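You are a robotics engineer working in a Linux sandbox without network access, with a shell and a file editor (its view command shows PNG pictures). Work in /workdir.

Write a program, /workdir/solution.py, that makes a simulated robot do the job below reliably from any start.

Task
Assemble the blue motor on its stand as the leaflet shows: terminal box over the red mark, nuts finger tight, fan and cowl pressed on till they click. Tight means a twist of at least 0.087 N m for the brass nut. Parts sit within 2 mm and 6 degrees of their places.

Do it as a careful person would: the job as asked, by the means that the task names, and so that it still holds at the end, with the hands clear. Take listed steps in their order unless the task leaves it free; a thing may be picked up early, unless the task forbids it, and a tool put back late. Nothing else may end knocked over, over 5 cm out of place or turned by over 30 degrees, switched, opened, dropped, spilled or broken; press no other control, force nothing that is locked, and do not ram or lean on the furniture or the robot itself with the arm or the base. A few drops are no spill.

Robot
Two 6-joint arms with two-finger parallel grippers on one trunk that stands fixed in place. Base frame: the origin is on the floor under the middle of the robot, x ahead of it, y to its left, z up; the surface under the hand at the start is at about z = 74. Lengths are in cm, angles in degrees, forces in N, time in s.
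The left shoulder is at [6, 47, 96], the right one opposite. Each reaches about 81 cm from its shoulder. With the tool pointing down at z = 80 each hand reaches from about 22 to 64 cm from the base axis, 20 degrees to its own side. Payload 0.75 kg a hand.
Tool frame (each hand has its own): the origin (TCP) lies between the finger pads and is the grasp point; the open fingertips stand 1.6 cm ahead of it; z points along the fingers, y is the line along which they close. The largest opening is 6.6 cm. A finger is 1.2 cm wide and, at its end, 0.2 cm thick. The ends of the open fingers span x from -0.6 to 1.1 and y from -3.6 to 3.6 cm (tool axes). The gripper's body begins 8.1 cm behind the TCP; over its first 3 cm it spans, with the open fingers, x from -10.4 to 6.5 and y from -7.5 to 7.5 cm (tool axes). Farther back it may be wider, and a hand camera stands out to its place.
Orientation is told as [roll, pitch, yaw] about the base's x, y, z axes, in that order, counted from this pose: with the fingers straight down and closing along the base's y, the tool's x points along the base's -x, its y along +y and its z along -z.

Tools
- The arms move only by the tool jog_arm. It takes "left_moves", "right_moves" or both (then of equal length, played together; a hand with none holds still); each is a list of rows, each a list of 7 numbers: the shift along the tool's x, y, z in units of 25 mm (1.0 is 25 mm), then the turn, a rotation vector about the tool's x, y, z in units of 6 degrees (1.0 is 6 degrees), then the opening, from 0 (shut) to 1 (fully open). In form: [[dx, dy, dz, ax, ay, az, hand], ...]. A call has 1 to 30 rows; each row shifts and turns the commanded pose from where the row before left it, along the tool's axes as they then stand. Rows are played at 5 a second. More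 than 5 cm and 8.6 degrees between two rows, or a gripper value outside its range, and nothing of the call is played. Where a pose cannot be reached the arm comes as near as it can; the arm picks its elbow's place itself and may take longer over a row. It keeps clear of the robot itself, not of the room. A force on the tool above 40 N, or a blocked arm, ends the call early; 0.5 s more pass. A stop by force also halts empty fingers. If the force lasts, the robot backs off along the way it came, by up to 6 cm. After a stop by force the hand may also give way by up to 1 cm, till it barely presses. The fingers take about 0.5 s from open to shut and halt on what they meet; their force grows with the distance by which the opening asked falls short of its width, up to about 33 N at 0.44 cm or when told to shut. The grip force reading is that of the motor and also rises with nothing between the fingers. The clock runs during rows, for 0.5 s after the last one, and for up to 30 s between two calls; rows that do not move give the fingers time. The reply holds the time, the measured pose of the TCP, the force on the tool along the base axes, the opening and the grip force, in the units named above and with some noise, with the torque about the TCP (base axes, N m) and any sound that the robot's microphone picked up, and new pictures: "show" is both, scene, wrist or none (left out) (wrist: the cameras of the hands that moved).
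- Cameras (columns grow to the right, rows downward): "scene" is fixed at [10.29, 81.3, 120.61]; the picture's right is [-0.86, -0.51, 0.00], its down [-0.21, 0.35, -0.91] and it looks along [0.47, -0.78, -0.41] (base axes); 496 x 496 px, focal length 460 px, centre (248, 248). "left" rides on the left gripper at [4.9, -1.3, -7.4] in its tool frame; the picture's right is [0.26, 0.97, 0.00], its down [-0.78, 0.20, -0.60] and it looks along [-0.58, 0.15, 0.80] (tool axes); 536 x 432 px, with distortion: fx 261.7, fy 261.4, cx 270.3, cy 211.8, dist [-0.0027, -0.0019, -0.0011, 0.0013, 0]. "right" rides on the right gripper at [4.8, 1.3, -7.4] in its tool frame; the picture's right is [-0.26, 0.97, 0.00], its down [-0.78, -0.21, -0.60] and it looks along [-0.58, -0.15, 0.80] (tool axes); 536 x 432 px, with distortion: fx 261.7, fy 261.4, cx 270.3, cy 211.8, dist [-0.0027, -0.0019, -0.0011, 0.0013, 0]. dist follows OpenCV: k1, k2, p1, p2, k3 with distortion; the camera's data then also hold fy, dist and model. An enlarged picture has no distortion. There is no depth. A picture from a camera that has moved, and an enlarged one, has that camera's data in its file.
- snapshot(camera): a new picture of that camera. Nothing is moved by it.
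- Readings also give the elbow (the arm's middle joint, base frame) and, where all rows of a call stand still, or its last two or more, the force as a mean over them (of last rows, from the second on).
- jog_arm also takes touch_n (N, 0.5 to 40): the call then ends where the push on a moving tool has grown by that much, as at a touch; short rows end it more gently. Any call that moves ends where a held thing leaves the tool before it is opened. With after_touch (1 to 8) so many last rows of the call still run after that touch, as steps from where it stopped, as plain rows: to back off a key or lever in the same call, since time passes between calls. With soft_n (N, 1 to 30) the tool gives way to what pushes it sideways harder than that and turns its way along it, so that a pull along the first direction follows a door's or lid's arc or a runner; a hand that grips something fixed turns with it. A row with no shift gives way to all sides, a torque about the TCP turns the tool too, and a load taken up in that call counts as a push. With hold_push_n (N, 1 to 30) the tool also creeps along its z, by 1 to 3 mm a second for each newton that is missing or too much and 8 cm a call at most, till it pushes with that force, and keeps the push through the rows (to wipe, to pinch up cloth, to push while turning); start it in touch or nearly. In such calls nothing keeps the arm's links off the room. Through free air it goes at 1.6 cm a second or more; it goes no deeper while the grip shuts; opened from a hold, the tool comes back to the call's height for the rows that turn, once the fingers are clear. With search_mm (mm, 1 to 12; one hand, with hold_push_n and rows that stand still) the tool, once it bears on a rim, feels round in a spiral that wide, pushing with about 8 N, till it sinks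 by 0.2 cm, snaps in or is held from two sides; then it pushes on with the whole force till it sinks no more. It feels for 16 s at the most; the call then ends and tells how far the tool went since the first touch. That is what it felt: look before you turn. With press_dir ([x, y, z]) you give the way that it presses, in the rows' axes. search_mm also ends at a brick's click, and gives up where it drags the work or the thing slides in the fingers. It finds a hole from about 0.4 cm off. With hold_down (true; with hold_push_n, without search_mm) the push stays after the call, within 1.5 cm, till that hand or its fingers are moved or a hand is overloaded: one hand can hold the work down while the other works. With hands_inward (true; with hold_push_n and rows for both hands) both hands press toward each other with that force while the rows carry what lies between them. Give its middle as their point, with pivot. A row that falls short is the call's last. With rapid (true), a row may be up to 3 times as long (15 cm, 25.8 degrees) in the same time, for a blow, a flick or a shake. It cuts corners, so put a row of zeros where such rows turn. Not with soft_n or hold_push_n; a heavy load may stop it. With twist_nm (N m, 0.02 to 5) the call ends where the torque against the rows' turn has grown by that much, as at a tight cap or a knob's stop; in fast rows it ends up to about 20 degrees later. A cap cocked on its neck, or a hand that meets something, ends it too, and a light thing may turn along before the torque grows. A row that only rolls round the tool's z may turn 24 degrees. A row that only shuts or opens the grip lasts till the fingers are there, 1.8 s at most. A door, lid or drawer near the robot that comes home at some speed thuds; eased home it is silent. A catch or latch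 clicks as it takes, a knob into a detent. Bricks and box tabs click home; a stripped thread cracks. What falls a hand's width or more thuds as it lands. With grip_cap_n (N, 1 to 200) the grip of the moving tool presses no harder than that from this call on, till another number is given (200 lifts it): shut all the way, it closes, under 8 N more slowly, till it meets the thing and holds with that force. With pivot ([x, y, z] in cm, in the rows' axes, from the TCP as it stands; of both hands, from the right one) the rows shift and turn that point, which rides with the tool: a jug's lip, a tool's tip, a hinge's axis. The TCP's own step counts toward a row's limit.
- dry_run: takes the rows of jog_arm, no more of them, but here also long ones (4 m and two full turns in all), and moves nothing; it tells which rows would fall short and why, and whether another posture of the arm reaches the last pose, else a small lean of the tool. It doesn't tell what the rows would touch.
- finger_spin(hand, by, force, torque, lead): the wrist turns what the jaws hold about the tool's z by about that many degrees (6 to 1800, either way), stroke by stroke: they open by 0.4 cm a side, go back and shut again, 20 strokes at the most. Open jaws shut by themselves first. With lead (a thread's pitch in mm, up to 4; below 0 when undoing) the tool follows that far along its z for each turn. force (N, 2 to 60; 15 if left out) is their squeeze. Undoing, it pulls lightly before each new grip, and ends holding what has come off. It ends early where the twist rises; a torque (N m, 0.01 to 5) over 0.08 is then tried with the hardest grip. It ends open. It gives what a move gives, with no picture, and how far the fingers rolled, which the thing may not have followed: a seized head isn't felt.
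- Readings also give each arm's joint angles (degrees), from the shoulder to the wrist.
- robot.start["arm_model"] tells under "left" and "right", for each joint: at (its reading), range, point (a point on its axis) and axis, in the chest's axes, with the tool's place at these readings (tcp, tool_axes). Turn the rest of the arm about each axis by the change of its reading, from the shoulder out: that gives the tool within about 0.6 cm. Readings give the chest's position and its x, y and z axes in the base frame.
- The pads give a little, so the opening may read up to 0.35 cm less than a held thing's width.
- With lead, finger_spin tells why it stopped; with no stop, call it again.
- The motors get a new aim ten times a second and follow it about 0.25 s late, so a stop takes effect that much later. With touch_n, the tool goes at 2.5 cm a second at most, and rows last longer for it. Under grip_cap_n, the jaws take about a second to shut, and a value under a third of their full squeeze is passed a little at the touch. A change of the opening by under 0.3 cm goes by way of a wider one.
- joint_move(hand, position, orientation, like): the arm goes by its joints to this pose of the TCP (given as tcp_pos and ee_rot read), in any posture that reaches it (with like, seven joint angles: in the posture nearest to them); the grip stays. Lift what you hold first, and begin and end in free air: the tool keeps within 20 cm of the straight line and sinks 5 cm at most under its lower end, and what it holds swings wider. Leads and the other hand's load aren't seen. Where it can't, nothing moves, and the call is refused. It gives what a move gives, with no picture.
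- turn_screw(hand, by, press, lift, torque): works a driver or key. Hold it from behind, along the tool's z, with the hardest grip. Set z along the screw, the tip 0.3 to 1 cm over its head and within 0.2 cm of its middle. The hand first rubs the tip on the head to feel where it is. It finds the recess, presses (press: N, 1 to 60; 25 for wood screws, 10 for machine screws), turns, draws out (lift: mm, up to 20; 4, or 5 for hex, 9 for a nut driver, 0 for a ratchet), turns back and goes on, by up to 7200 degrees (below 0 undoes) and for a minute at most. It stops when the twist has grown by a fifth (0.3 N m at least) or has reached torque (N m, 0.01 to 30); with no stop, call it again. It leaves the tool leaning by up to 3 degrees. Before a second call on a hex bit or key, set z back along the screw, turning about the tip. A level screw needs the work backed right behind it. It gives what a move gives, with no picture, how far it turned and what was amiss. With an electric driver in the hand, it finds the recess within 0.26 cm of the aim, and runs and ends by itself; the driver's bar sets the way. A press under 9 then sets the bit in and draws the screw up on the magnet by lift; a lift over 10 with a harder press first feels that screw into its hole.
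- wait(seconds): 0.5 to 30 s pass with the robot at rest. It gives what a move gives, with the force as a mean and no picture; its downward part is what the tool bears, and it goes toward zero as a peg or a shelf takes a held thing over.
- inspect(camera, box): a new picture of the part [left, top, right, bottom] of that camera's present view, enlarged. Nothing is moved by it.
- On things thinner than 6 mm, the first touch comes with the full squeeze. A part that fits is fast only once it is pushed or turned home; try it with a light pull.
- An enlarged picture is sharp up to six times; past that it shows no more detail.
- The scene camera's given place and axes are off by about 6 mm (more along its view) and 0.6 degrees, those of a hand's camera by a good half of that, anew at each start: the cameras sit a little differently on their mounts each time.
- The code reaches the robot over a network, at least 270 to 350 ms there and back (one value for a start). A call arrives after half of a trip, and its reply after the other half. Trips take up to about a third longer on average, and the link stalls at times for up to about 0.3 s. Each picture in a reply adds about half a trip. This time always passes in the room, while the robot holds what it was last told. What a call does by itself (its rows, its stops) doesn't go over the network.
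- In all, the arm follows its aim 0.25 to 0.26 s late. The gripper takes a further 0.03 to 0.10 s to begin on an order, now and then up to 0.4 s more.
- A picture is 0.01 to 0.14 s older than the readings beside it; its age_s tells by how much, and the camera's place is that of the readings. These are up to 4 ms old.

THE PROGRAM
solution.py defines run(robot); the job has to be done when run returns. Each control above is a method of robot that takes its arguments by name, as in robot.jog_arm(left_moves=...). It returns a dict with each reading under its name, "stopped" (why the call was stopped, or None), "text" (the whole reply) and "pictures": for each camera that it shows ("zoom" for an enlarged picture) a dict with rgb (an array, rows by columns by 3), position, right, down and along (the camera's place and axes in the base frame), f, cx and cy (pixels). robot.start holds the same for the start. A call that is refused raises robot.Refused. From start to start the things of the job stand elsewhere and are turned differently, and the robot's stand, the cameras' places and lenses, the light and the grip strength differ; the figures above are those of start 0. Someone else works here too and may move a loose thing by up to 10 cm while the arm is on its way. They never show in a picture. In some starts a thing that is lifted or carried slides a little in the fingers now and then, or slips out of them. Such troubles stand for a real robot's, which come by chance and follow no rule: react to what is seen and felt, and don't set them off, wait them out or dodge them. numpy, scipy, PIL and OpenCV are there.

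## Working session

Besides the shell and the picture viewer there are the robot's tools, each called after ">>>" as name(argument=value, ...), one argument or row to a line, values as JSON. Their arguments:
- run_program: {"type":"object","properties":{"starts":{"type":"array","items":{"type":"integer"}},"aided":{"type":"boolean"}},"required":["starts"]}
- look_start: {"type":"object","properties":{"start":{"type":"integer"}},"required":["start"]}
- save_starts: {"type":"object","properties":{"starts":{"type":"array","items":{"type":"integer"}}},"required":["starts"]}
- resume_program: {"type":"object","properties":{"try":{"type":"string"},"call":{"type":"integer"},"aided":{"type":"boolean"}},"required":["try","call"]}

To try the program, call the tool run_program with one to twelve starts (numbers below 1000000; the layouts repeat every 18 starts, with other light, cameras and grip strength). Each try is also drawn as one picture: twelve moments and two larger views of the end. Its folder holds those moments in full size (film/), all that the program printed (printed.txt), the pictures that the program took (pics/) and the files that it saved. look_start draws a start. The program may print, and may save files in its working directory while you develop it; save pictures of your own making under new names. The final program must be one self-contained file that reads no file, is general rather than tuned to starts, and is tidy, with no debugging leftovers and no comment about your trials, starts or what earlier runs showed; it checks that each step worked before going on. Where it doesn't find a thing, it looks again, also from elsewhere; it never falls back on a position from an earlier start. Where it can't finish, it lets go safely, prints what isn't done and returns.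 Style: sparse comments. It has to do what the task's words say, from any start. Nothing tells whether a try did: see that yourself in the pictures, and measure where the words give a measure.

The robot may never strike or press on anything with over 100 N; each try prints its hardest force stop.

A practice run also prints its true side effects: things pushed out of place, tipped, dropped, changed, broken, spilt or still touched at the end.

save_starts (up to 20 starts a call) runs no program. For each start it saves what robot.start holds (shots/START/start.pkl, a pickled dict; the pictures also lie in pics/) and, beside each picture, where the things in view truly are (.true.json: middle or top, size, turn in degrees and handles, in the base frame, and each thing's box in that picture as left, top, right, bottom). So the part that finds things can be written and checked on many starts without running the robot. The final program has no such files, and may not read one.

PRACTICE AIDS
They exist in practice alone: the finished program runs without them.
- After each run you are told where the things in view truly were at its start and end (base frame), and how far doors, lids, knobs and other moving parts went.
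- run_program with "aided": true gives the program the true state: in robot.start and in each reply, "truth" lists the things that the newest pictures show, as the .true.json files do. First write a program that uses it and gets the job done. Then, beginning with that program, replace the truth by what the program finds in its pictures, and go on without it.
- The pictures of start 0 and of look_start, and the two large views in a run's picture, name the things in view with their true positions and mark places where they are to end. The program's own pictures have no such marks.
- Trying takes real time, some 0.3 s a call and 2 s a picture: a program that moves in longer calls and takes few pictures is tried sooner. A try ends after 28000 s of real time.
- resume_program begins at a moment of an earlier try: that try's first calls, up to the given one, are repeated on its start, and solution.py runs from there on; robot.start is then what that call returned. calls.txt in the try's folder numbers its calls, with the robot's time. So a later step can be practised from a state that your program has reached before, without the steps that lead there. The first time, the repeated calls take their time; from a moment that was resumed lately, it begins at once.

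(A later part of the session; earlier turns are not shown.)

View /tmp/a.png

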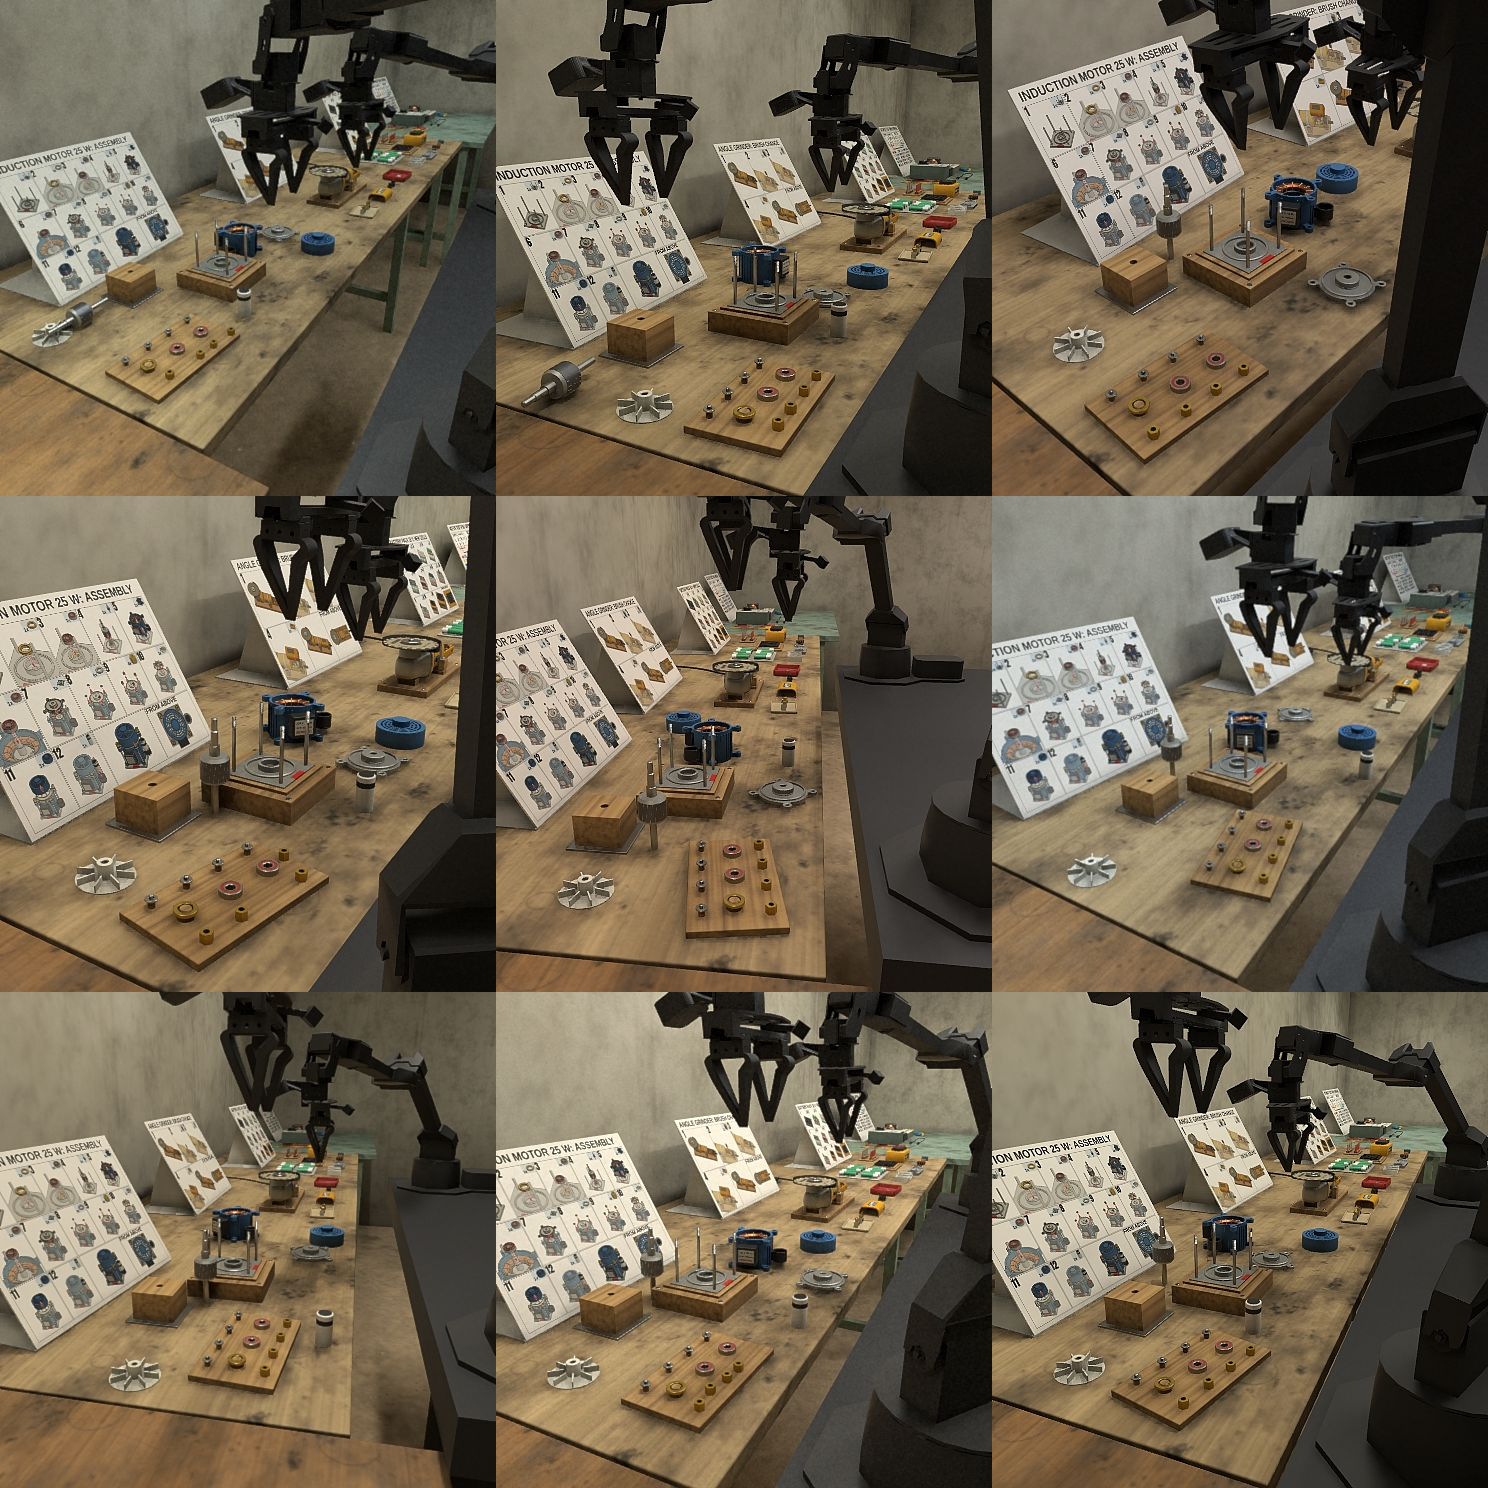

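View /tmp/b.png

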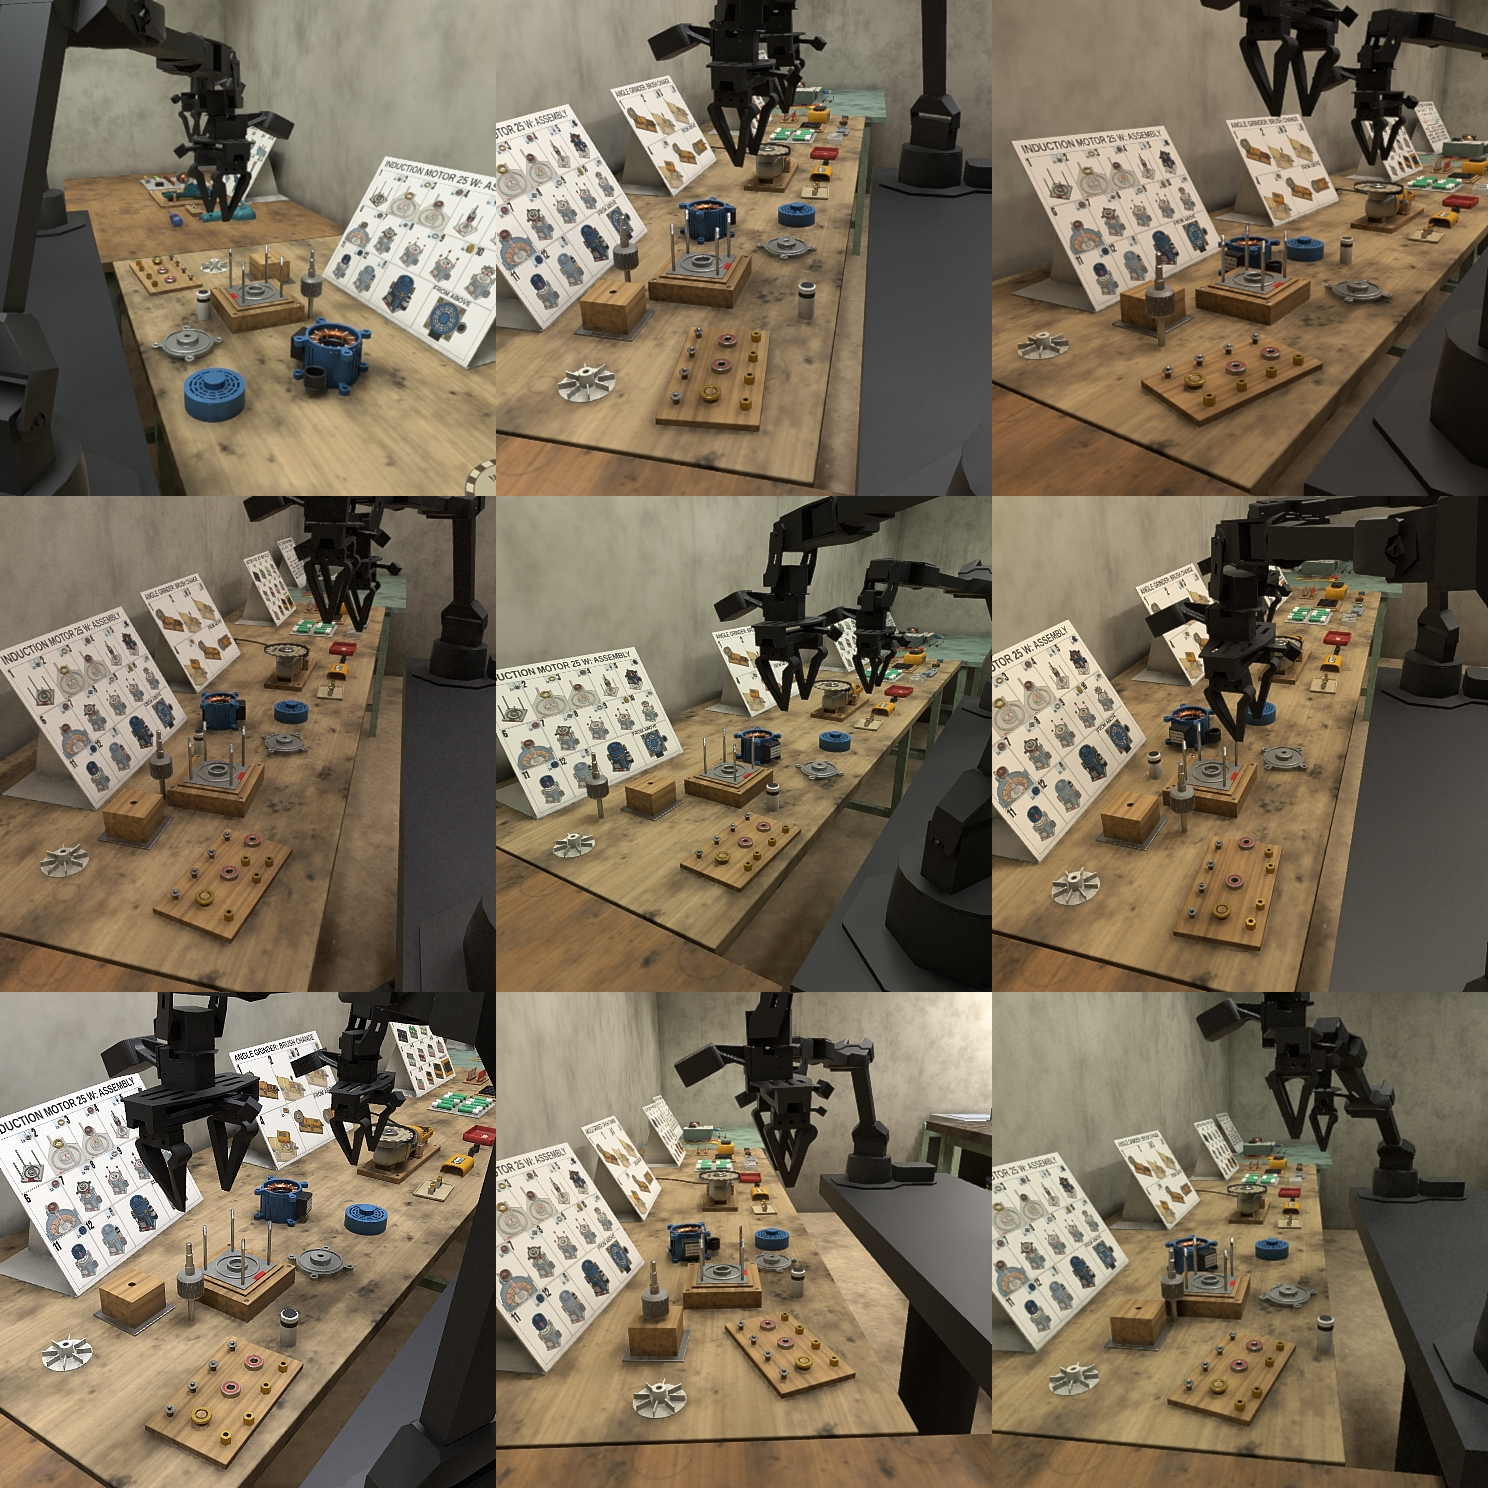

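```bash
cd /workdir; grep -E "^---|rotor" truth_all.txt | awk '/^---/{printf "%s ", $2; next}{print}'; for n in stator "end shield" capacitor "cooling fan" "fan cowl" "spacer"; do grep "$n" truth_all.txt | awk -F'[][]' '{printf "(%s)%s; ", $2,$5}'; echo; done; grep -c "brass nut" truth_all.txt; awk '{print $1,$2}' truth_all.txt | grep -v '^---' | awk '{print $1}' | sort | uniq -c
cat > solution.py <<'EOF'
def run(robot):
    for box in ([10,30,280,270],[20,60,120,160],[110,40,210,140],[40,130,140,230],[120,100,230,210],[70,175,170,275],[160,130,260,230],[180,170,330,320],[80,320,290,480],[140,170,220,280],[40,310,130,380],[260,150,380,270],[300,230,410,330]):
        robot.inspect(camera="scene", box=box)
EOF
```

```text
0    rotor [72.8, 35.4, 76.0] [4.0, 4.0, 13.5] 0.0 90 [73.3, 78.7] 
1    rotor [56.7, 37.6, 76.0] [4.0, 4.0, 13.5] -174.0 90 [73.3, 78.7] 
2    rotor [61.2, 18.2, 80.7] [4.0, 4.0, 13.5] 150.0 0 [74.0, 87.5] 
3    rotor [48.0, 6.9, 80.7] [4.0, 4.0, 13.5] -170.0 0 [74.0, 87.5] 
4    rotor [45.7, 30.3, 80.7] [4.0, 4.0, 13.5] -137.0 0 [74.0, 87.5] 
5    rotor [61.3, 13.1, 80.7] [4.0, 4.0, 13.5] 38.0 0 [74.0, 87.5] 
6    rotor [52.5, 21.7, 80.7] [4.0, 4.0, 13.5] 71.0 0 [74.0, 87.5] 
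7    rotor [58.3, 12.1, 80.7] [4.0, 4.0, 13.5] 136.0 0 [74.0, 87.5] 
8    rotor [57.0, 8.4, 80.7] [4.0, 4.0, 13.5] -150.0 0 [74.0, 87.5] 
9    rotor [53.3, -3.0, 80.7] [4.0, 4.0, 13.5] 71.0 0 [74.0, 87.5] 
10    rotor [55.7, -1.6, 80.7] [4.0, 4.0, 13.5] 167.0 0 [74.0, 87.5] 
11    rotor [52.2, 33.8, 80.7] [4.0, 4.0, 13.5] -65.0 0 [74.0, 87.5] 
12    rotor [58.3, 13.0, 80.7] [4.0, 4.0, 13.5] 118.0 0 [74.0, 87.5] 
13    rotor [69.0, 36.4, 80.7] [4.0, 4.0, 13.5] 142.0 0 [74.0, 87.5] 
14    rotor [45.0, 6.0, 80.7] [4.0, 4.0, 13.5] 24.0 0 [74.0, 87.5] 
15    rotor [50.1, 19.3, 80.7] [4.0, 4.0, 13.5] -18.0 0 [74.0, 87.5] 
16    rotor [59.6, 27.1, 81.4] [4.0, 4.0, 13.5] -93.0 0 [74.7, 88.2] 
17    rotor [54.4, 22.0, 80.7] [4.0, 4.0, 13.5] -133.0 0 [74.0, 87.5] 
(64.6, -4.9, 77.3) 96.0 0 ; (56.3, -22.5, 77.3) -91.0 0 ; (52.6, -5.6, 77.3) -154.0 0 ; (51.8, -25.9, 77.3) -133.0 0 ; (45.7, -6.6, 77.3) 56.0 0 ; (55.7, -8.8, 77.3) -154.0 0 ; (55.9, -17.2, 77.3) 142.0 0 ; (48.4, -12.2, 77.3) -169.0 0 ; (55.6, -14.9, 77.3) 82.0 0 ; (46.1, -21.3, 77.3) -143.0 0 ; (51.2, -32.4, 77.3) -44.0 0 ; (56.9, 1.2, 77.3) 175.0 0 ; (59.0, -23.9, 77.3) -73.0 0 ; (56.8, -6.3, 77.3) -106.0 0 ; (54.6, -24.5, 77.3) 173.0 0 ; (58.0, -21.5, 77.3) -79.0 0 ; (55.7, -12.1, 77.3) -168.0 0 ; (55.9, -5.0, 77.3) -124.0 0 ; 
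(61.3, -21.4, 75.1) -104.0 0 ; (40.0, -12.8, 75.1) 5.0 0 ; (34.8, 6.3, 75.1) 174.0 0 ; (36.1, -19.9, 75.1) -99.0 0 ; (28.5, 10.2, 75.1) -34.0 0 ; (55.4, -30.7, 75.1) 119.0 0 ; (36.5, -7.2, 75.1) 10.0 0 ; (33.1, -8.7, 75.1) 6.0 0 ; (41.8, -10.0, 75.1) 115.0 0 ; (29.2, -5.6, 75.1) 35.0 0 ; (33.1, -25.7, 75.1) 139.0 0 ; (36.4, 0.0, 75.1) -41.0 0 ; (42.0, -14.5, 75.1) 113.0 0 ; (41.0, -4.6, 75.1) -132.0 0 ; (33.9, -22.0, 75.1) -71.0 0 ; (41.9, -6.6, 75.1) 62.0 0 ; (38.7, -5.4, 75.1) -122.0 0 ; (34.7, 9.7, 75.1) -24.0 0 ; 
(48.5, 17.4, 76.6) 70.0 0 ; (32.2, 2.2, 76.6) 110.0 0 ; (32.6, -9.1, 76.6) 153.0 0 ; (31.4, -4.7, 76.6) 168.0 0 ; (28.4, -4.9, 76.6) 180.0 0 ; (29.6, -7.2, 76.6) 4.0 0 ; (31.0, 32.5, 76.6) 56.0 0 ; (31.0, 10.3, 76.6) 88.0 0 ; (34.5, 18.9, 76.6) 34.0 0 ; (34.7, 4.1, 76.6) -177.0 0 ; (26.2, -0.3, 76.6) -66.0 0 ; (45.3, -16.6, 76.6) -115.0 0 ; (58.3, -5.8, 76.6) 67.0 0 ; (42.1, 16.7, 76.6) -143.0 0 ; (57.1, -8.7, 76.6) 97.0 0 ; (35.1, 15.4, 76.6) -52.0 0 ; (35.4, 10.1, 76.6) 170.0 0 ; (28.2, 28.2, 76.6) 114.0 0 ; 
(74.3, 40.4, 75.0) -65.0 0 ; (45.2, 35.8, 75.0) -70.0 0 ; (54.5, 41.7, 75.0) -59.0 0 ; (49.5, 26.7, 75.0) -112.0 0 ; (51.1, 41.8, 75.0) -102.0 0 ; (54.1, 41.9, 75.0) -91.0 0 ; (54.9, 46.9, 75.0) -89.0 0 ; (53.4, 37.5, 75.0) -94.0 0 ; (52.4, 38.7, 75.0) -77.0 0 ; (44.1, 29.0, 75.0) -79.0 0 ; (50.4, 23.0, 75.0) -59.0 0 ; (65.3, 43.3, 75.0) -92.0 0 ; (64.8, 33.5, 75.0) -98.0 0 ; (65.3, 45.9, 75.0) -67.0 0 ; (55.3, 22.8, 75.0) -123.0 0 ; (58.8, 36.0, 75.0) -92.0 0 ; (57.8, 40.5, 75.0) -96.0 0 ; (63.4, 41.8, 75.0) -74.0 0 ; 
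(48.4, -18.2, 76.1) -112.0 0 ; (35.9, -28.2, 76.1) -7.0 0 ; (56.1, -22.9, 76.1) -41.0 0 ; (36.1, -32.8, 76.1) -168.0 0 ; (54.4, -25.3, 76.1) -66.0 0 ; (36.4, -22.3, 76.1) 93.0 0 ; (33.7, -18.5, 76.1) -96.0 0 ; (40.6, -28.7, 76.1) 179.0 0 ; (35.1, -24.8, 76.1) -125.0 0 ; (29.1, -22.0, 76.1) -159.0 0 ; (33.5, -43.4, 76.1) -47.0 0 ; (54.6, -16.1, 76.1) -11.0 0 ; (43.8, -30.8, 76.1) -51.0 0 ; (44.0, -22.9, 76.1) -26.0 0 ; (44.1, -40.6, 76.1) -140.0 0 ; (42.0, -25.8, 76.1) -97.0 0 ; (37.4, -18.7, 76.1) 88.0 0 ; (39.8, -16.2, 76.1) 148.0 0 ; 
(52.2, 39.9, 75.9) -94.0 0 ; (32.7, 34.1, 75.9) -88.0 0 ; (38.6, 44.7, 75.9) -94.0 0 ; (36.7, 29.0, 75.9) -101.0 0 ; (32.2, 43.7, 75.9) -78.0 0 ; (35.7, 32.0, 75.9) -79.0 0 ; (42.0, 42.7, 75.9) -94.0 0 ; (37.8, 36.1, 75.9) -92.0 0 ; (38.6, 38.9, 75.9) -102.0 0 ; (31.4, 33.9, 75.9) -85.0 0 ; (34.5, 23.4, 75.9) -83.0 0 ; (40.5, 41.8, 75.9) -106.0 0 ; (41.8, 36.5, 75.9) -101.0 0 ; (40.1, 37.7, 75.9) -92.0 0 ; (33.1, 22.4, 75.9) -86.0 0 ; (35.2, 35.3, 75.9) -85.0 0 ; (38.3, 35.2, 75.9) -69.0 0 ; (42.5, 42.8, 75.9) -105.0 0 ; 
55
     36 ball
     55 brass
     18 cooling
     18 end
     18 fan
     18 rotor
     18 run
     18 spacer
     18 stator
     71 tie
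```

>>> run_program(
  starts=[2],
  aided=true,
)

```text
start 2: the program ran to its end; ended at 7 s after 13 calls; force stops 0; side effects: none; picture: runs/003_start2/film.png
truly, at the start (base frame, cm): rotor middle [61.2, 18.2, 80.7], turned 150.0 degrees; spacer ring middle [38.6, 44.7, 75.9], turned -94.0 degrees; ball bearing middle [37.9, 38.7, 75.4], turned -94.0 degrees; ball bearing middle [37.5, 32.7, 75.4], turned -94.0 degrees; stator middle [52.6, -5.6, 77.3], turned -154.0 degrees; end shield middle [34.8, 6.3, 75.1], turned 174.0 degrees; run capacitor middle [32.6, -9.1, 76.6], turned 153.0 degrees; tie rod washer middle [42.5, 45.7, 76.0], turned -94.0 degrees; tie rod washer middle [42.2, 40.9, 76.0], turned -94.0 degrees; tie rod washer middle [41.9, 36.1, 76.0], turned -94.0 degrees; tie rod washer middle [41.6, 31.3, 76.0], turned -94.0 degrees; cooling fan middle [54.5, 41.7, 75.0], turned -59.0 degrees; fan cowl middle [56.1, -22.9, 76.1], turned -41.0 degrees; brass nut middle [34.5, 46.2, 75.5], turned -94.0 degrees; brass nut middle [34.2, 41.4, 75.5], turned -77.0 degrees; brass nut middle [33.9, 36.6, 75.5], turned -60.0 degrees
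truly, at the end (base frame, cm): rotor middle [61.2, 18.2, 80.7], turned 150.0 degrees; spacer ring middle [38.6, 44.7, 75.9], turned -94.0 degrees; ball bearing middle [37.9, 38.7, 75.4], turned -94.0 degrees; ball bearing middle [37.5, 32.7, 75.4], turned -94.0 degrees; stator middle [52.6, -5.6, 77.3], turned -154.0 degrees; end shield middle [34.8, 6.3, 75.1], turned 174.0 degrees; run capacitor middle [32.6, -9.1, 76.6], turned 153.0 degrees; tie rod washer middle [42.5, 45.7, 76.0], turned -94.0 degrees; tie rod washer middle [42.2, 40.9, 76.0], turned -94.0 degrees; tie rod washer middle [41.9, 36.1, 76.0], turned -94.0 degrees; tie rod washer middle [41.6, 31.3, 76.0], turned -94.0 degrees; cooling fan middle [54.5, 41.7, 75.0], turned -59.0 degrees; fan cowl middle [56.1, -22.9, 76.1], turned -41.0 degrees; brass nut middle [34.5, 46.2, 75.5], turned -94.0 degrees; brass nut middle [34.2, 41.4, 75.5], turned -77.0 degrees; brass nut middle [33.9, 36.6, 75.5], turned -60.0 degrees
```

```bash
cd /workdir; ls runs/003_start2 runs/003_start2/pics; cat runs/003_start2/calls.txt | head; cat runs/003_start2/pics/*zoom.json | head -c 900; python3 -c "
from PIL import Image; import glob
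for f in sorted(glob.glob('runs/003_start2/pics/*.png')): print(f, Image.open(f).size)"
```

```text
runs/003_start2:
calls.txt
film
film.png
pics
printed.txt
solution.py

runs/003_start2/pics:
000_left.json
000_left.png
000_right.json
000_right.png
000_scene.json
000_scene.png
001_zoom.json
001_zoom.png
002_zoom.json
002_zoom.png
003_zoom.json
003_zoom.png
004_zoom.json
004_zoom.png
005_zoom.json
005_zoom.png
006_zoom.json
006_zoom.png
007_zoom.json
007_zoom.png
008_zoom.json
008_zoom.png
009_zoom.json
009_zoom.png
010_zoom.json
010_zoom.png
011_zoom.json
011_zoom.png
013_zoom.json
013_zoom.png
014_zoom.json
014_zoom.png
1 0.2 s inspect
2 0.8 s inspect
3 1.3 s inspect
4 1.7 s inspect
5 2.3 s inspect
6 2.8 s inspect
7 3.4 s inspect
8 3.9 s inspect
9 4.4 s inspect
10 4.9 s inspect
{"position": [-4.31, 77.01, 130.35], "right": [-0.7569, -0.6535, 0.0], "down": [-0.3387, 0.3924, -0.8552], "along": [0.5588, -0.6473, -0.5184], "f": 1158.8, "cx": 437.2, "cy": 428.0, "age_s": 0.097}{"position": [-4.31, 77.01, 130.35], "right": [-0.7569, -0.6535, 0.0], "down": [-0.3387, 0.3924, -0.8552], "along": [0.5588, -0.6473, -0.5184], "f": 3128.7, "cx": 1130.9, "cy": 932.5, "age_s": 0.105}{"position": [-4.31, 77.01, 130.35], "right": [-0.7569, -0.6535, 0.0], "down": [-0.3387, 0.3924, -0.8552], "along": [0.5588, -0.6473, -0.5184], "f": 3128.7, "cx": 684.5, "cy": 1031.7, "age_s": 0.072}{"position": [-4.31, 77.01, 130.35], "right": [-0.7569, -0.6535, 0.0], "down": [-0.3387, 0.3924, -0.8552], "along": [0.5588, -0.6473, -0.5184], "f": 3128.7, "cx": 1031.7, "cy": 585.3, "age_s": 0.086}{"position": [-4.31, 77.01, 130.35], "right": [-0.7569, -0.6535, 0.0], "down": [-0.3387, 0.3924, -0.8552]runs/003_start2/pics/000_left.png (536, 432)
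runs/003_start2/pics/000_right.png (536, 432)
runs/003_start2/pics/000_scene.png (496, 496)
runs/003_start2/pics/001_zoom.png (496, 496)
runs/003_start2/pics/002_zoom.png (496, 496)
runs/003_start2/pics/003_zoom.png (496, 496)
runs/003_start2/pics/004_zoom.png (496, 496)
runs/003_start2/pics/005_zoom.png (496, 496)
runs/003_start2/pics/006_zoom.png (496, 496)
runs/003_start2/pics/007_zoom.png (496, 496)
runs/003_start2/pics/008_zoom.png (496, 496)
runs/003_start2/pics/009_zoom.png (496, 496)
runs/003_start2/pics/010_zoom.png (496, 496)
runs/003_start2/pics/011_zoom.png (496, 496)
runs/003_start2/pics/013_zoom.png (496, 496)
runs/003_start2/pics/014_zoom.png (496, 496)
```

```bash
mkdir -p /workdir/dev; cd /workdir; cat > dev/mont.py <<'EOF'
import sys
from PIL import Image, ImageDraw
def mont(files, out, cols=3, w=None):
    ims=[Image.open(f).convert('RGB') if isinstance(f,str) else f for f in files]
    if w: ims=[i.resize((w,int(i.height*w/i.width)),Image.LANCZOS) for i in ims]
    W=max(i.width for i in ims); H=max(i.height for i in ims)
    rows=(len(ims)+cols-1)//cols
    M=Image.new('RGB',(W*min(cols,len(ims)),H*rows))
    for k,i in enumerate(ims):
        M.paste(i,(W*(k%cols),H*(k//cols)))
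        if isinstance(files[k],str): ImageDraw.Draw(M).text((W*(k%cols)+3,H*(k//cols)+2),files[k].split('/')[-1][:-4],fill=(255,255,0))
    M.save(out)
if __name__=='__main__':
    mont(sys.argv[4:],sys.argv[1],int(sys.argv[2]),int(sys.argv[3]) or None)
EOF
python3 dev/mont.py /tmp/a.png 3 0 runs/003_start2/pics/00[2-7]_zoom.png; python3 dev/mont.py /tmp/b.png 3 0 runs/003_start2/pics/00[89]_zoom.png runs/003_start2/pics/01*_zoom.png
```

```text
(no output)
```

View /tmp/a.png

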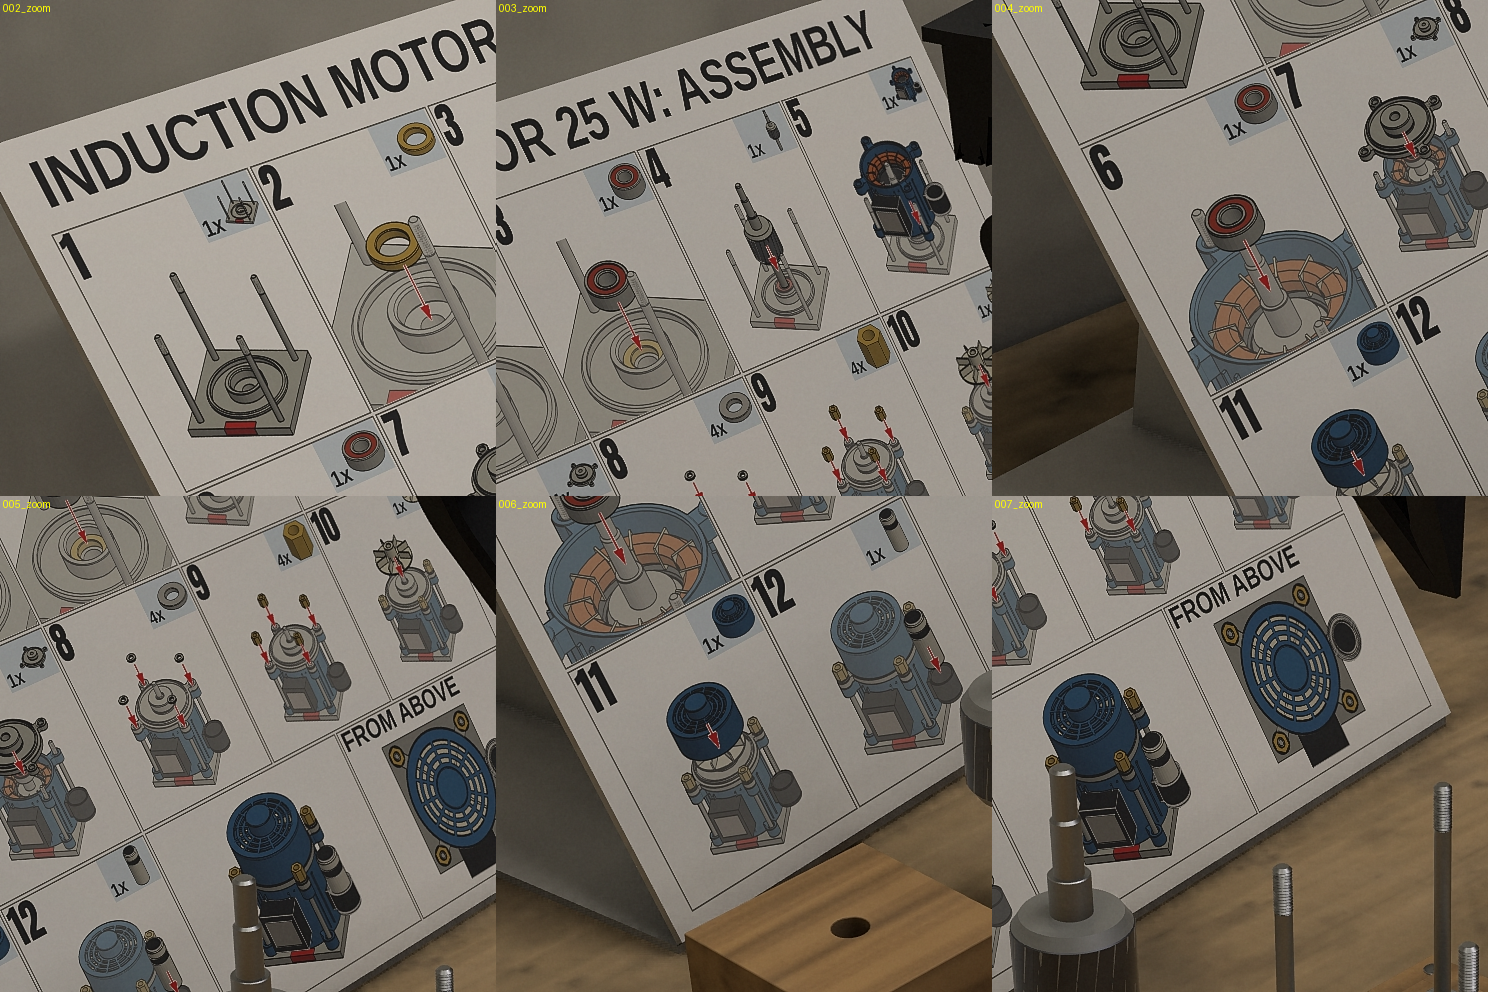

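View /tmp/b.png

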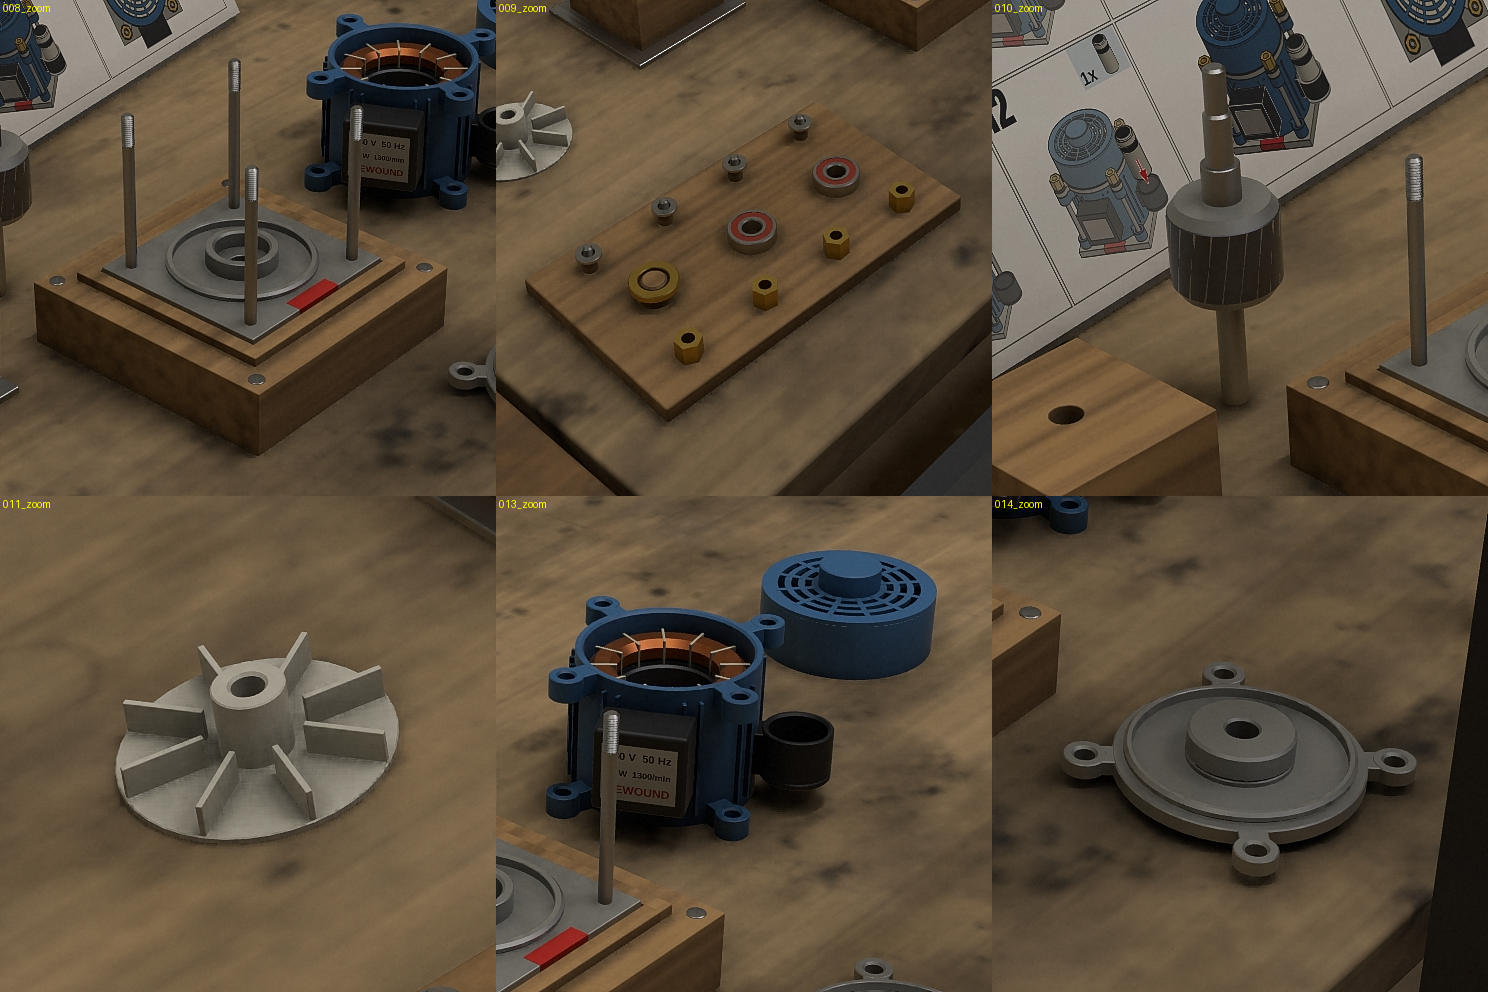

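```bash
cd /workdir; cat > dev/stand0.py <<'EOF'
import pickle,numpy as np,cv2,json
for s in range(18):
    d=pickle.load(open(f'shots/{s}/start.pkl','rb')); p=d['pictures']['scene']
    im=p['rgb'].astype(float); r,g,b=im[...,0],im[...,1],im[...,2]
    m=((r>2.2*g)&(r>2.2*b)&(r>70)).astype(np.uint8)
    n,l,st,c=cv2.connectedComponentsWithStats(m)
    out=[]
    for i in range(1,n):
        if st[i,4]<8: continue
        ray=p['along']+p['right']*(c[i,0]-p['cx'])/p['f']+p['down']*(c[i,1]-p['cy'])/p['f']
        X=p['position']+ray*(78.6-p['position'][2])/ray[2]
        if 25<X[0]<70 and -15<X[1]<25: out.append((X[:2].round(1).tolist(),int(st[i,4])))
    T={t['name']:np.array(t['centre'][:2]) for t in json.load(open(f'shots/{s}/pics/000_scene.true.json'))['things']}
    L=np.array([6,47]);R=np.array([6,-47])
    f=lambda x:'%2.0f/%2.0f'%(np.linalg.norm(x-L),np.linalg.norm(x-R))
    st=np.array(max(out,key=lambda o:o[1])[0])+[4.2,0] if out else np.zeros(2)
    print(s,'stand',st.round(0),f(st),*[k[:7]+' '+f(T[k]) for k in ['rotor','stator','end shield','run capacitor','cooling fan','fan cowl'] if k in T])
EOF
python3 dev/stand0.py
```

```text
0 stand [59. 10.] 65/78 rotor 68/106 stator 78/72 end shi 88/61 run cap 52/77 cooling 69/111 fan cow 78/51
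1 stand [44.  7.] 55/66 rotor 52/99 stator 86/56 end shi 69/48 run cap 52/56 cooling 41/92 fan cow 81/35
2 stand [50. 12.] 56/74 rotor 62/85 stator 70/62 end shi 50/61 run cap 62/46 cooling 49/101 fan cow 86/56
3 stand [45. -2.] 62/60 rotor 58/68 stator 86/50 end shi 73/41 run cap 58/49 cooling 48/86 fan cow 85/33
4 stand [45. 11.] 53/70 rotor 43/87 stator 67/57 end shi 43/61 run cap 57/48 cooling 45/100 fan cow 87/53
5 stand [50.  7.] 59/70 rotor 65/82 stator 75/63 end shi 92/52 run cap 59/46 cooling 48/101 fan cow 76/39
6 stand [49. 14.] 54/75 rotor 53/83 stator 81/58 end shi 62/50 run cap 29/83 cooling 49/106 fan cow 71/40
7 stand [49.  9.] 57/71 rotor 63/79 stator 73/55 end shi 62/47 run cap 44/63 cooling 48/97 fan cow 83/39
8 stand [43.  8.] 54/66 rotor 64/75 stator 79/59 end shi 67/51 run cap 40/72 cooling 47/97 fan cow 77/37
9 stand [44.  1.] 60/61 rotor 69/65 stator 79/48 end shi 57/47 run cap 52/59 cooling 42/85 fan cow 73/34
10 stand [45. -9.] 68/54 rotor 70/67 stator 91/47 end shi 78/34 run cap 51/51 cooling 50/83 fan cow 94/28
11 stand [50. 12.] 56/74 rotor 48/93 stator 68/70 end shi 56/56 run cap 75/50 cooling 59/108 fan cow 80/58
12 stand [48.  8.] 58/70 rotor 62/80 stator 89/58 end shi 71/48 run cap 74/67 cooling 60/100 fan cow 86/41
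13 stand [52. 16.] 56/78 rotor 64/105 stator 74/65 end shi 62/55 run cap 47/73 cooling 59/110 fan cow 80/45
14 stand [44. -4.] 64/57 rotor 57/66 stator 86/54 end shi 74/37 run cap 76/64 cooling 55/85 fan cow 96/39
15 stand [49. 10.] 57/71 rotor 52/80 stator 86/58 end shi 65/54 run cap 43/69 cooling 54/98 fan cow 81/42
16 stand [49. 10.] 57/71 rotor 57/91 stator 77/61 end shi 62/53 run cap 47/64 cooling 52/102 fan cow 73/42
17 stand [48. 17.] 52/77 rotor 54/84 stator 72/65 end shi 47/64 run cap 29/78 cooling 58/106 fan cow 72/46
```

```bash
cd /workdir; cat > dev/lib0.py <<'EOF'
import math, time, pickle
import numpy as np, cv2
from scipy.spatial.transform import Rotation as Rot
R0=np.diag([-1.,1.,-1.])
SH={'left':np.array([6,47,96.]),'right':np.array([6,-47,96.])}
def rv(v): return Rot.from_rotvec(np.radians(v)).as_matrix()
def vr(R): return np.degrees(Rot.from_matrix(R).as_rotvec())
def pose(r,h): return np.array(r[h+'_tcp_pos'],float), Rot.from_euler('xyz',r[h+'_ee_rot'],degrees=True).as_matrix()@R0
def ori(yaw,tilt=0): return rv([0,0,yaw])@rv([0,-tilt,0])@R0
class Arm:
    def __init__(s,robot,h):
        s.robot,s.h=robot,h; s.r=robot.start; s.p,s.R=pose(s.r,h); s.g=1.0
    def rows(s,p,R,step=2.5,n=None):
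        p=np.array(p,float); w=vr(s.R.T@R)
        n=n or max(1,math.ceil(np.linalg.norm(p-s.p)/step),math.ceil(np.linalg.norm(w)/8))
        out=[];d=(p-s.p)/n
        for i in range(n):
            out.append([*map(float,s.R.T@d/2.5),*map(float,w/n/6),float(s.g)]); s.R=s.R@rv(w/n)
        s.p=p; return out
    def play(s,rows,tag='',**k):
        while rows:
            s.r=s.robot.jog_arm(**{s.h+'_moves':rows[:30]},**k); rows=rows[30:]
        p,R=pose(s.r,s.h)
        print(tag,'t',s.r['clock'],'cmd',s.p.round(2),'err',(p-s.p).round(2),vr(R@s.R.T).round(1),'F',s.r[s.h+'_force'],'q',s.r[s.h+'_joint angles'],'gap',s.r[s.h+'_finger_gap'],s.r['stopped'] or '')
        return s.r
    def go(s,p,R=None,tag='',step=2.5,hold=0,**k):
        return s.play(s.rows(p,s.R if R is None else R,step)+[[0,0,0,0,0,0,s.g]]*hold,tag,**k)
EOF
cat dev/lib0.py - > solution.py <<'EOF'
def run(robot):
    t0=time.time()
    L=Arm(robot,'left')
    for i in range(3): L.go(L.p,tag='zero')
    print(L.r['text']); print(L.r.keys())
    L.go([48,14,96],ori(-40),tag='far')
    for i in range(3): L.go(L.p,tag='zero',hold=3)
    print(time.time()-t0)
    for ax in range(3):
        for sg in (1,-1):
            for i in range(5 if sg>0 else 8):
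                d=np.zeros(3); d[ax]=0.1*sg
                L.go(L.p+d,tag='step%d'%ax)
    print(time.time()-t0)
    robot.snapshot(camera='left')
    print(time.time()-t0)
    r=robot.inspect(camera='left',box=[134,108,402,324])
    print(time.time()-t0, r['text'], {k:(v if k!='rgb' else v.shape) for k,v in r['pictures']['zoom'].items()}, r.keys())
    r=robot.inspect(camera='left',box=[200,108,402,324])
    print(time.time()-t0, r['text'], {k:(v if k!='rgb' else v.shape) for k,v in r['pictures']['zoom'].items()})
    robot.snapshot(camera='scene')
    for g in (0.5,0.2,0):
        L.g=g; L.go(L.p,tag='grip',show='wrist')
    print(robot.dry_run(left_moves=[[-10,0,0,0,0,0,1]])['text'])
    print(time.time()-t0)
EOF
```

```text
(no output)
```

>>> run_program(
  starts=[2],
  aided=true,
)

```text
start 2: the program ran to its end; ended at 60 s after 54 calls; force stops 0; side effects: none; picture: runs/004_start2/film.png
truly, at the start (base frame, cm): rotor middle [61.2, 18.2, 80.7], turned 150.0 degrees; spacer ring middle [38.6, 44.7, 75.9], turned -94.0 degrees; ball bearing middle [37.9, 38.7, 75.4], turned -94.0 degrees; ball bearing middle [37.5, 32.7, 75.4], turned -94.0 degrees; stator middle [52.6, -5.6, 77.3], turned -154.0 degrees; end shield middle [34.8, 6.3, 75.1], turned 174.0 degrees; run capacitor middle [32.6, -9.1, 76.6], turned 153.0 degrees; tie rod washer middle [42.5, 45.7, 76.0], turned -94.0 degrees; tie rod washer middle [42.2, 40.9, 76.0], turned -94.0 degrees; tie rod washer middle [41.9, 36.1, 76.0], turned -94.0 degrees; tie rod washer middle [41.6, 31.3, 76.0], turned -94.0 degrees; cooling fan middle [54.5, 41.7, 75.0], turned -59.0 degrees; fan cowl middle [56.1, -22.9, 76.1], turned -41.0 degrees; brass nut middle [34.5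, 46.2, 75.5], turned -94.0 degrees; brass nut middle [34.2, 41.4, 75.5], turned -77.0 degrees; brass nut middle [33.9, 36.6, 75.5], turned -60.0 degrees
truly, at the end (base frame, cm): rotor middle [61.2, 18.2, 80.7], turned 150.0 degrees; spacer ring middle [38.6, 44.7, 75.9], turned -94.0 degrees; ball bearing middle [37.9, 38.7, 75.4], turned -94.0 degrees; ball bearing middle [37.5, 32.7, 75.4], turned -94.0 degrees; stator middle [52.6, -5.6, 77.3], turned -154.0 degrees; end shield middle [34.8, 6.3, 75.1], turned 174.0 degrees; run capacitor middle [32.6, -9.1, 76.6], turned 153.0 degrees; tie rod washer middle [42.5, 45.7, 76.0], turned -94.0 degrees; tie rod washer middle [42.2, 40.9, 76.0], turned -94.0 degrees; tie rod washer middle [41.9, 36.1, 76.0], turned -94.0 degrees; tie rod washer middle [41.6, 31.3, 76.0], turned -94.0 degrees; cooling fan middle [54.5, 41.7, 75.0], turned -59.0 degrees; fan cowl middle [56.1, -22.9, 76.1], turned -41.0 degrees; brass nut middle [34.5, 46.2, 75.5], turned -94.0 degrees; brass nut middle [34.2, 41.4, 75.5], turned -77.0 degrees; brass nut middle [33.9, 36.6, 75.5], turned -60.0 degrees
.7 13.7 96.4] err [ 0.16  0.17 -0.05] [0.3 0.2 0.1] F [-0.7, 1.1, 0.6] q [38.4, 39.0, 0.0, 49.5, -0.1, 91.8, -1.5] gap 6.6 
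step2 t 46.1 cmd [47.7 13.7 96.3] err [0.16 0.17 0.05] [0.3 0.2 0.1] F [3.2, -2.1, 1.7] q [38.4, 39.0, 0.0, 49.5, -0.1, 91.8, -1.5] gap 6.6 
step2 t 47.2 cmd [47.7 13.7 96.2] err [0.17 0.17 0.04] [0.3 0.2 0.1] F [4.5, -3.2, 2.2] q [38.4, 39.0, 0.0, 49.7, -0.1, 91.6, -1.5] gap 6.6 
step2 t 48.2 cmd [47.7 13.7 96.1] err [0.19 0.15 0.11] [0.2 0.1 0.1] F [2.6, -2.7, 2.1] q [38.4, 39.1, 0.0, 49.7, -0.1, 91.5, -1.5] gap 6.6 
step2 t 49.3 cmd [47.7 13.7 96. ] err [0.22 0.11 0.13] [0.1 0.  0.1] F [3.3, -2.7, 4.1] q [38.4, 39.1, 0.0, 49.9, -0.1, 91.3, -1.5] gap 6.6 
step2 t 50.4 cmd [47.7 13.7 95.9] err [0.24 0.09 0.21] [0.1 0.  0.1] F [3.0, -1.8, 3.1] q [38.4, 39.1, 0.0, 49.9, -0.1, 91.2, -1.5] gap 6.6 
step2 t 51.4 cmd [47.7 13.7 95.8] err [0.19 0.12 0.03] [0.2 0.1 0.1] F [0.8, -0.7, 1.1] q [38.4, 39.1, 0.0, 50.4, -0.1, 90.8, -1.5] gap 6.6 
step2 t 52.5 cmd [47.7 13.7 95.7] err [0.19 0.11 0.12] [0.2 0.1 0.1] F [1.6, -1.1, 2.2] q [38.4, 39.1, 0.0, 50.4, -0.1, 90.8, -1.5] gap 6.6 
30.50578022003174
31.298340320587158
32.28400254249573 1.99 times; it has an f, cx and cy of its own {'position': array([ 43.32,  16.  , 103.26]), 'right': array([4.244e-01, 9.055e-01, 7.000e-04]), 'down': array([ 0.7285, -0.3419,  0.5935]), 'along': array([ 0.5378, -0.2514, -0.8048]), 'f': 522.0, 'cx': 273.2, 'cy': 208.0, 'age_s': 0.014, 'rgb': (434, 536, 3)} dict_keys(['stopped', 'text', '1.99 times; it has an f, cx and cy of its own', 'truth', 'pictures'])
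33.15331172943115 2.00 times; it has an f, cx and cy of its own {'position': array([ 43.32,  15.99, 103.26]), 'right': array([4.244e-01, 9.055e-01, 7.000e-04]), 'down': array([ 0.7286, -0.342 ,  0.5935]), 'along': array([ 0.5377, -0.2513, -0.8049]), 'f': 524.4, 'cx': 206.7, 'cy': 208.1, 'age_s': 0.018, 'rgb': (434, 536, 3)}
grip t 56.0 cmd [47.7 13.7 95.7] err [0.2  0.12 0.08] [ 0.4 -0.   0.2] F [-0.6, 2.1, -0.2] q [38.5, 39.1, 0.0, 50.5, -0.3, 90.7, -1.3] gap 3.3 
grip t 57.4 cmd [47.7 13.7 95.7] err [0.21 0.09 0.1 ] [ 0.4 -0.   0.2] F [-4.6, 3.4, -2.0] q [38.5, 39.1, 0.0, 50.5, -0.3, 90.7, -1.3] gap 1.29 
grip t 59.0 cmd [47.7 13.7 95.7] err [0.21 0.09 0.09] [ 0.4 -0.   0.2] F [-4.8, 4.5, -0.2] q [38.5, 39.1, 0.0, 50.4, -0.3, 90.7, -1.3] gap 0.0 
left hand would fall short: row 1 (row 1: the arm is stretched; short by 21.3 cm and 0.0 degrees; no clear posture reaches the last pose from here)
38.31503343582153
```

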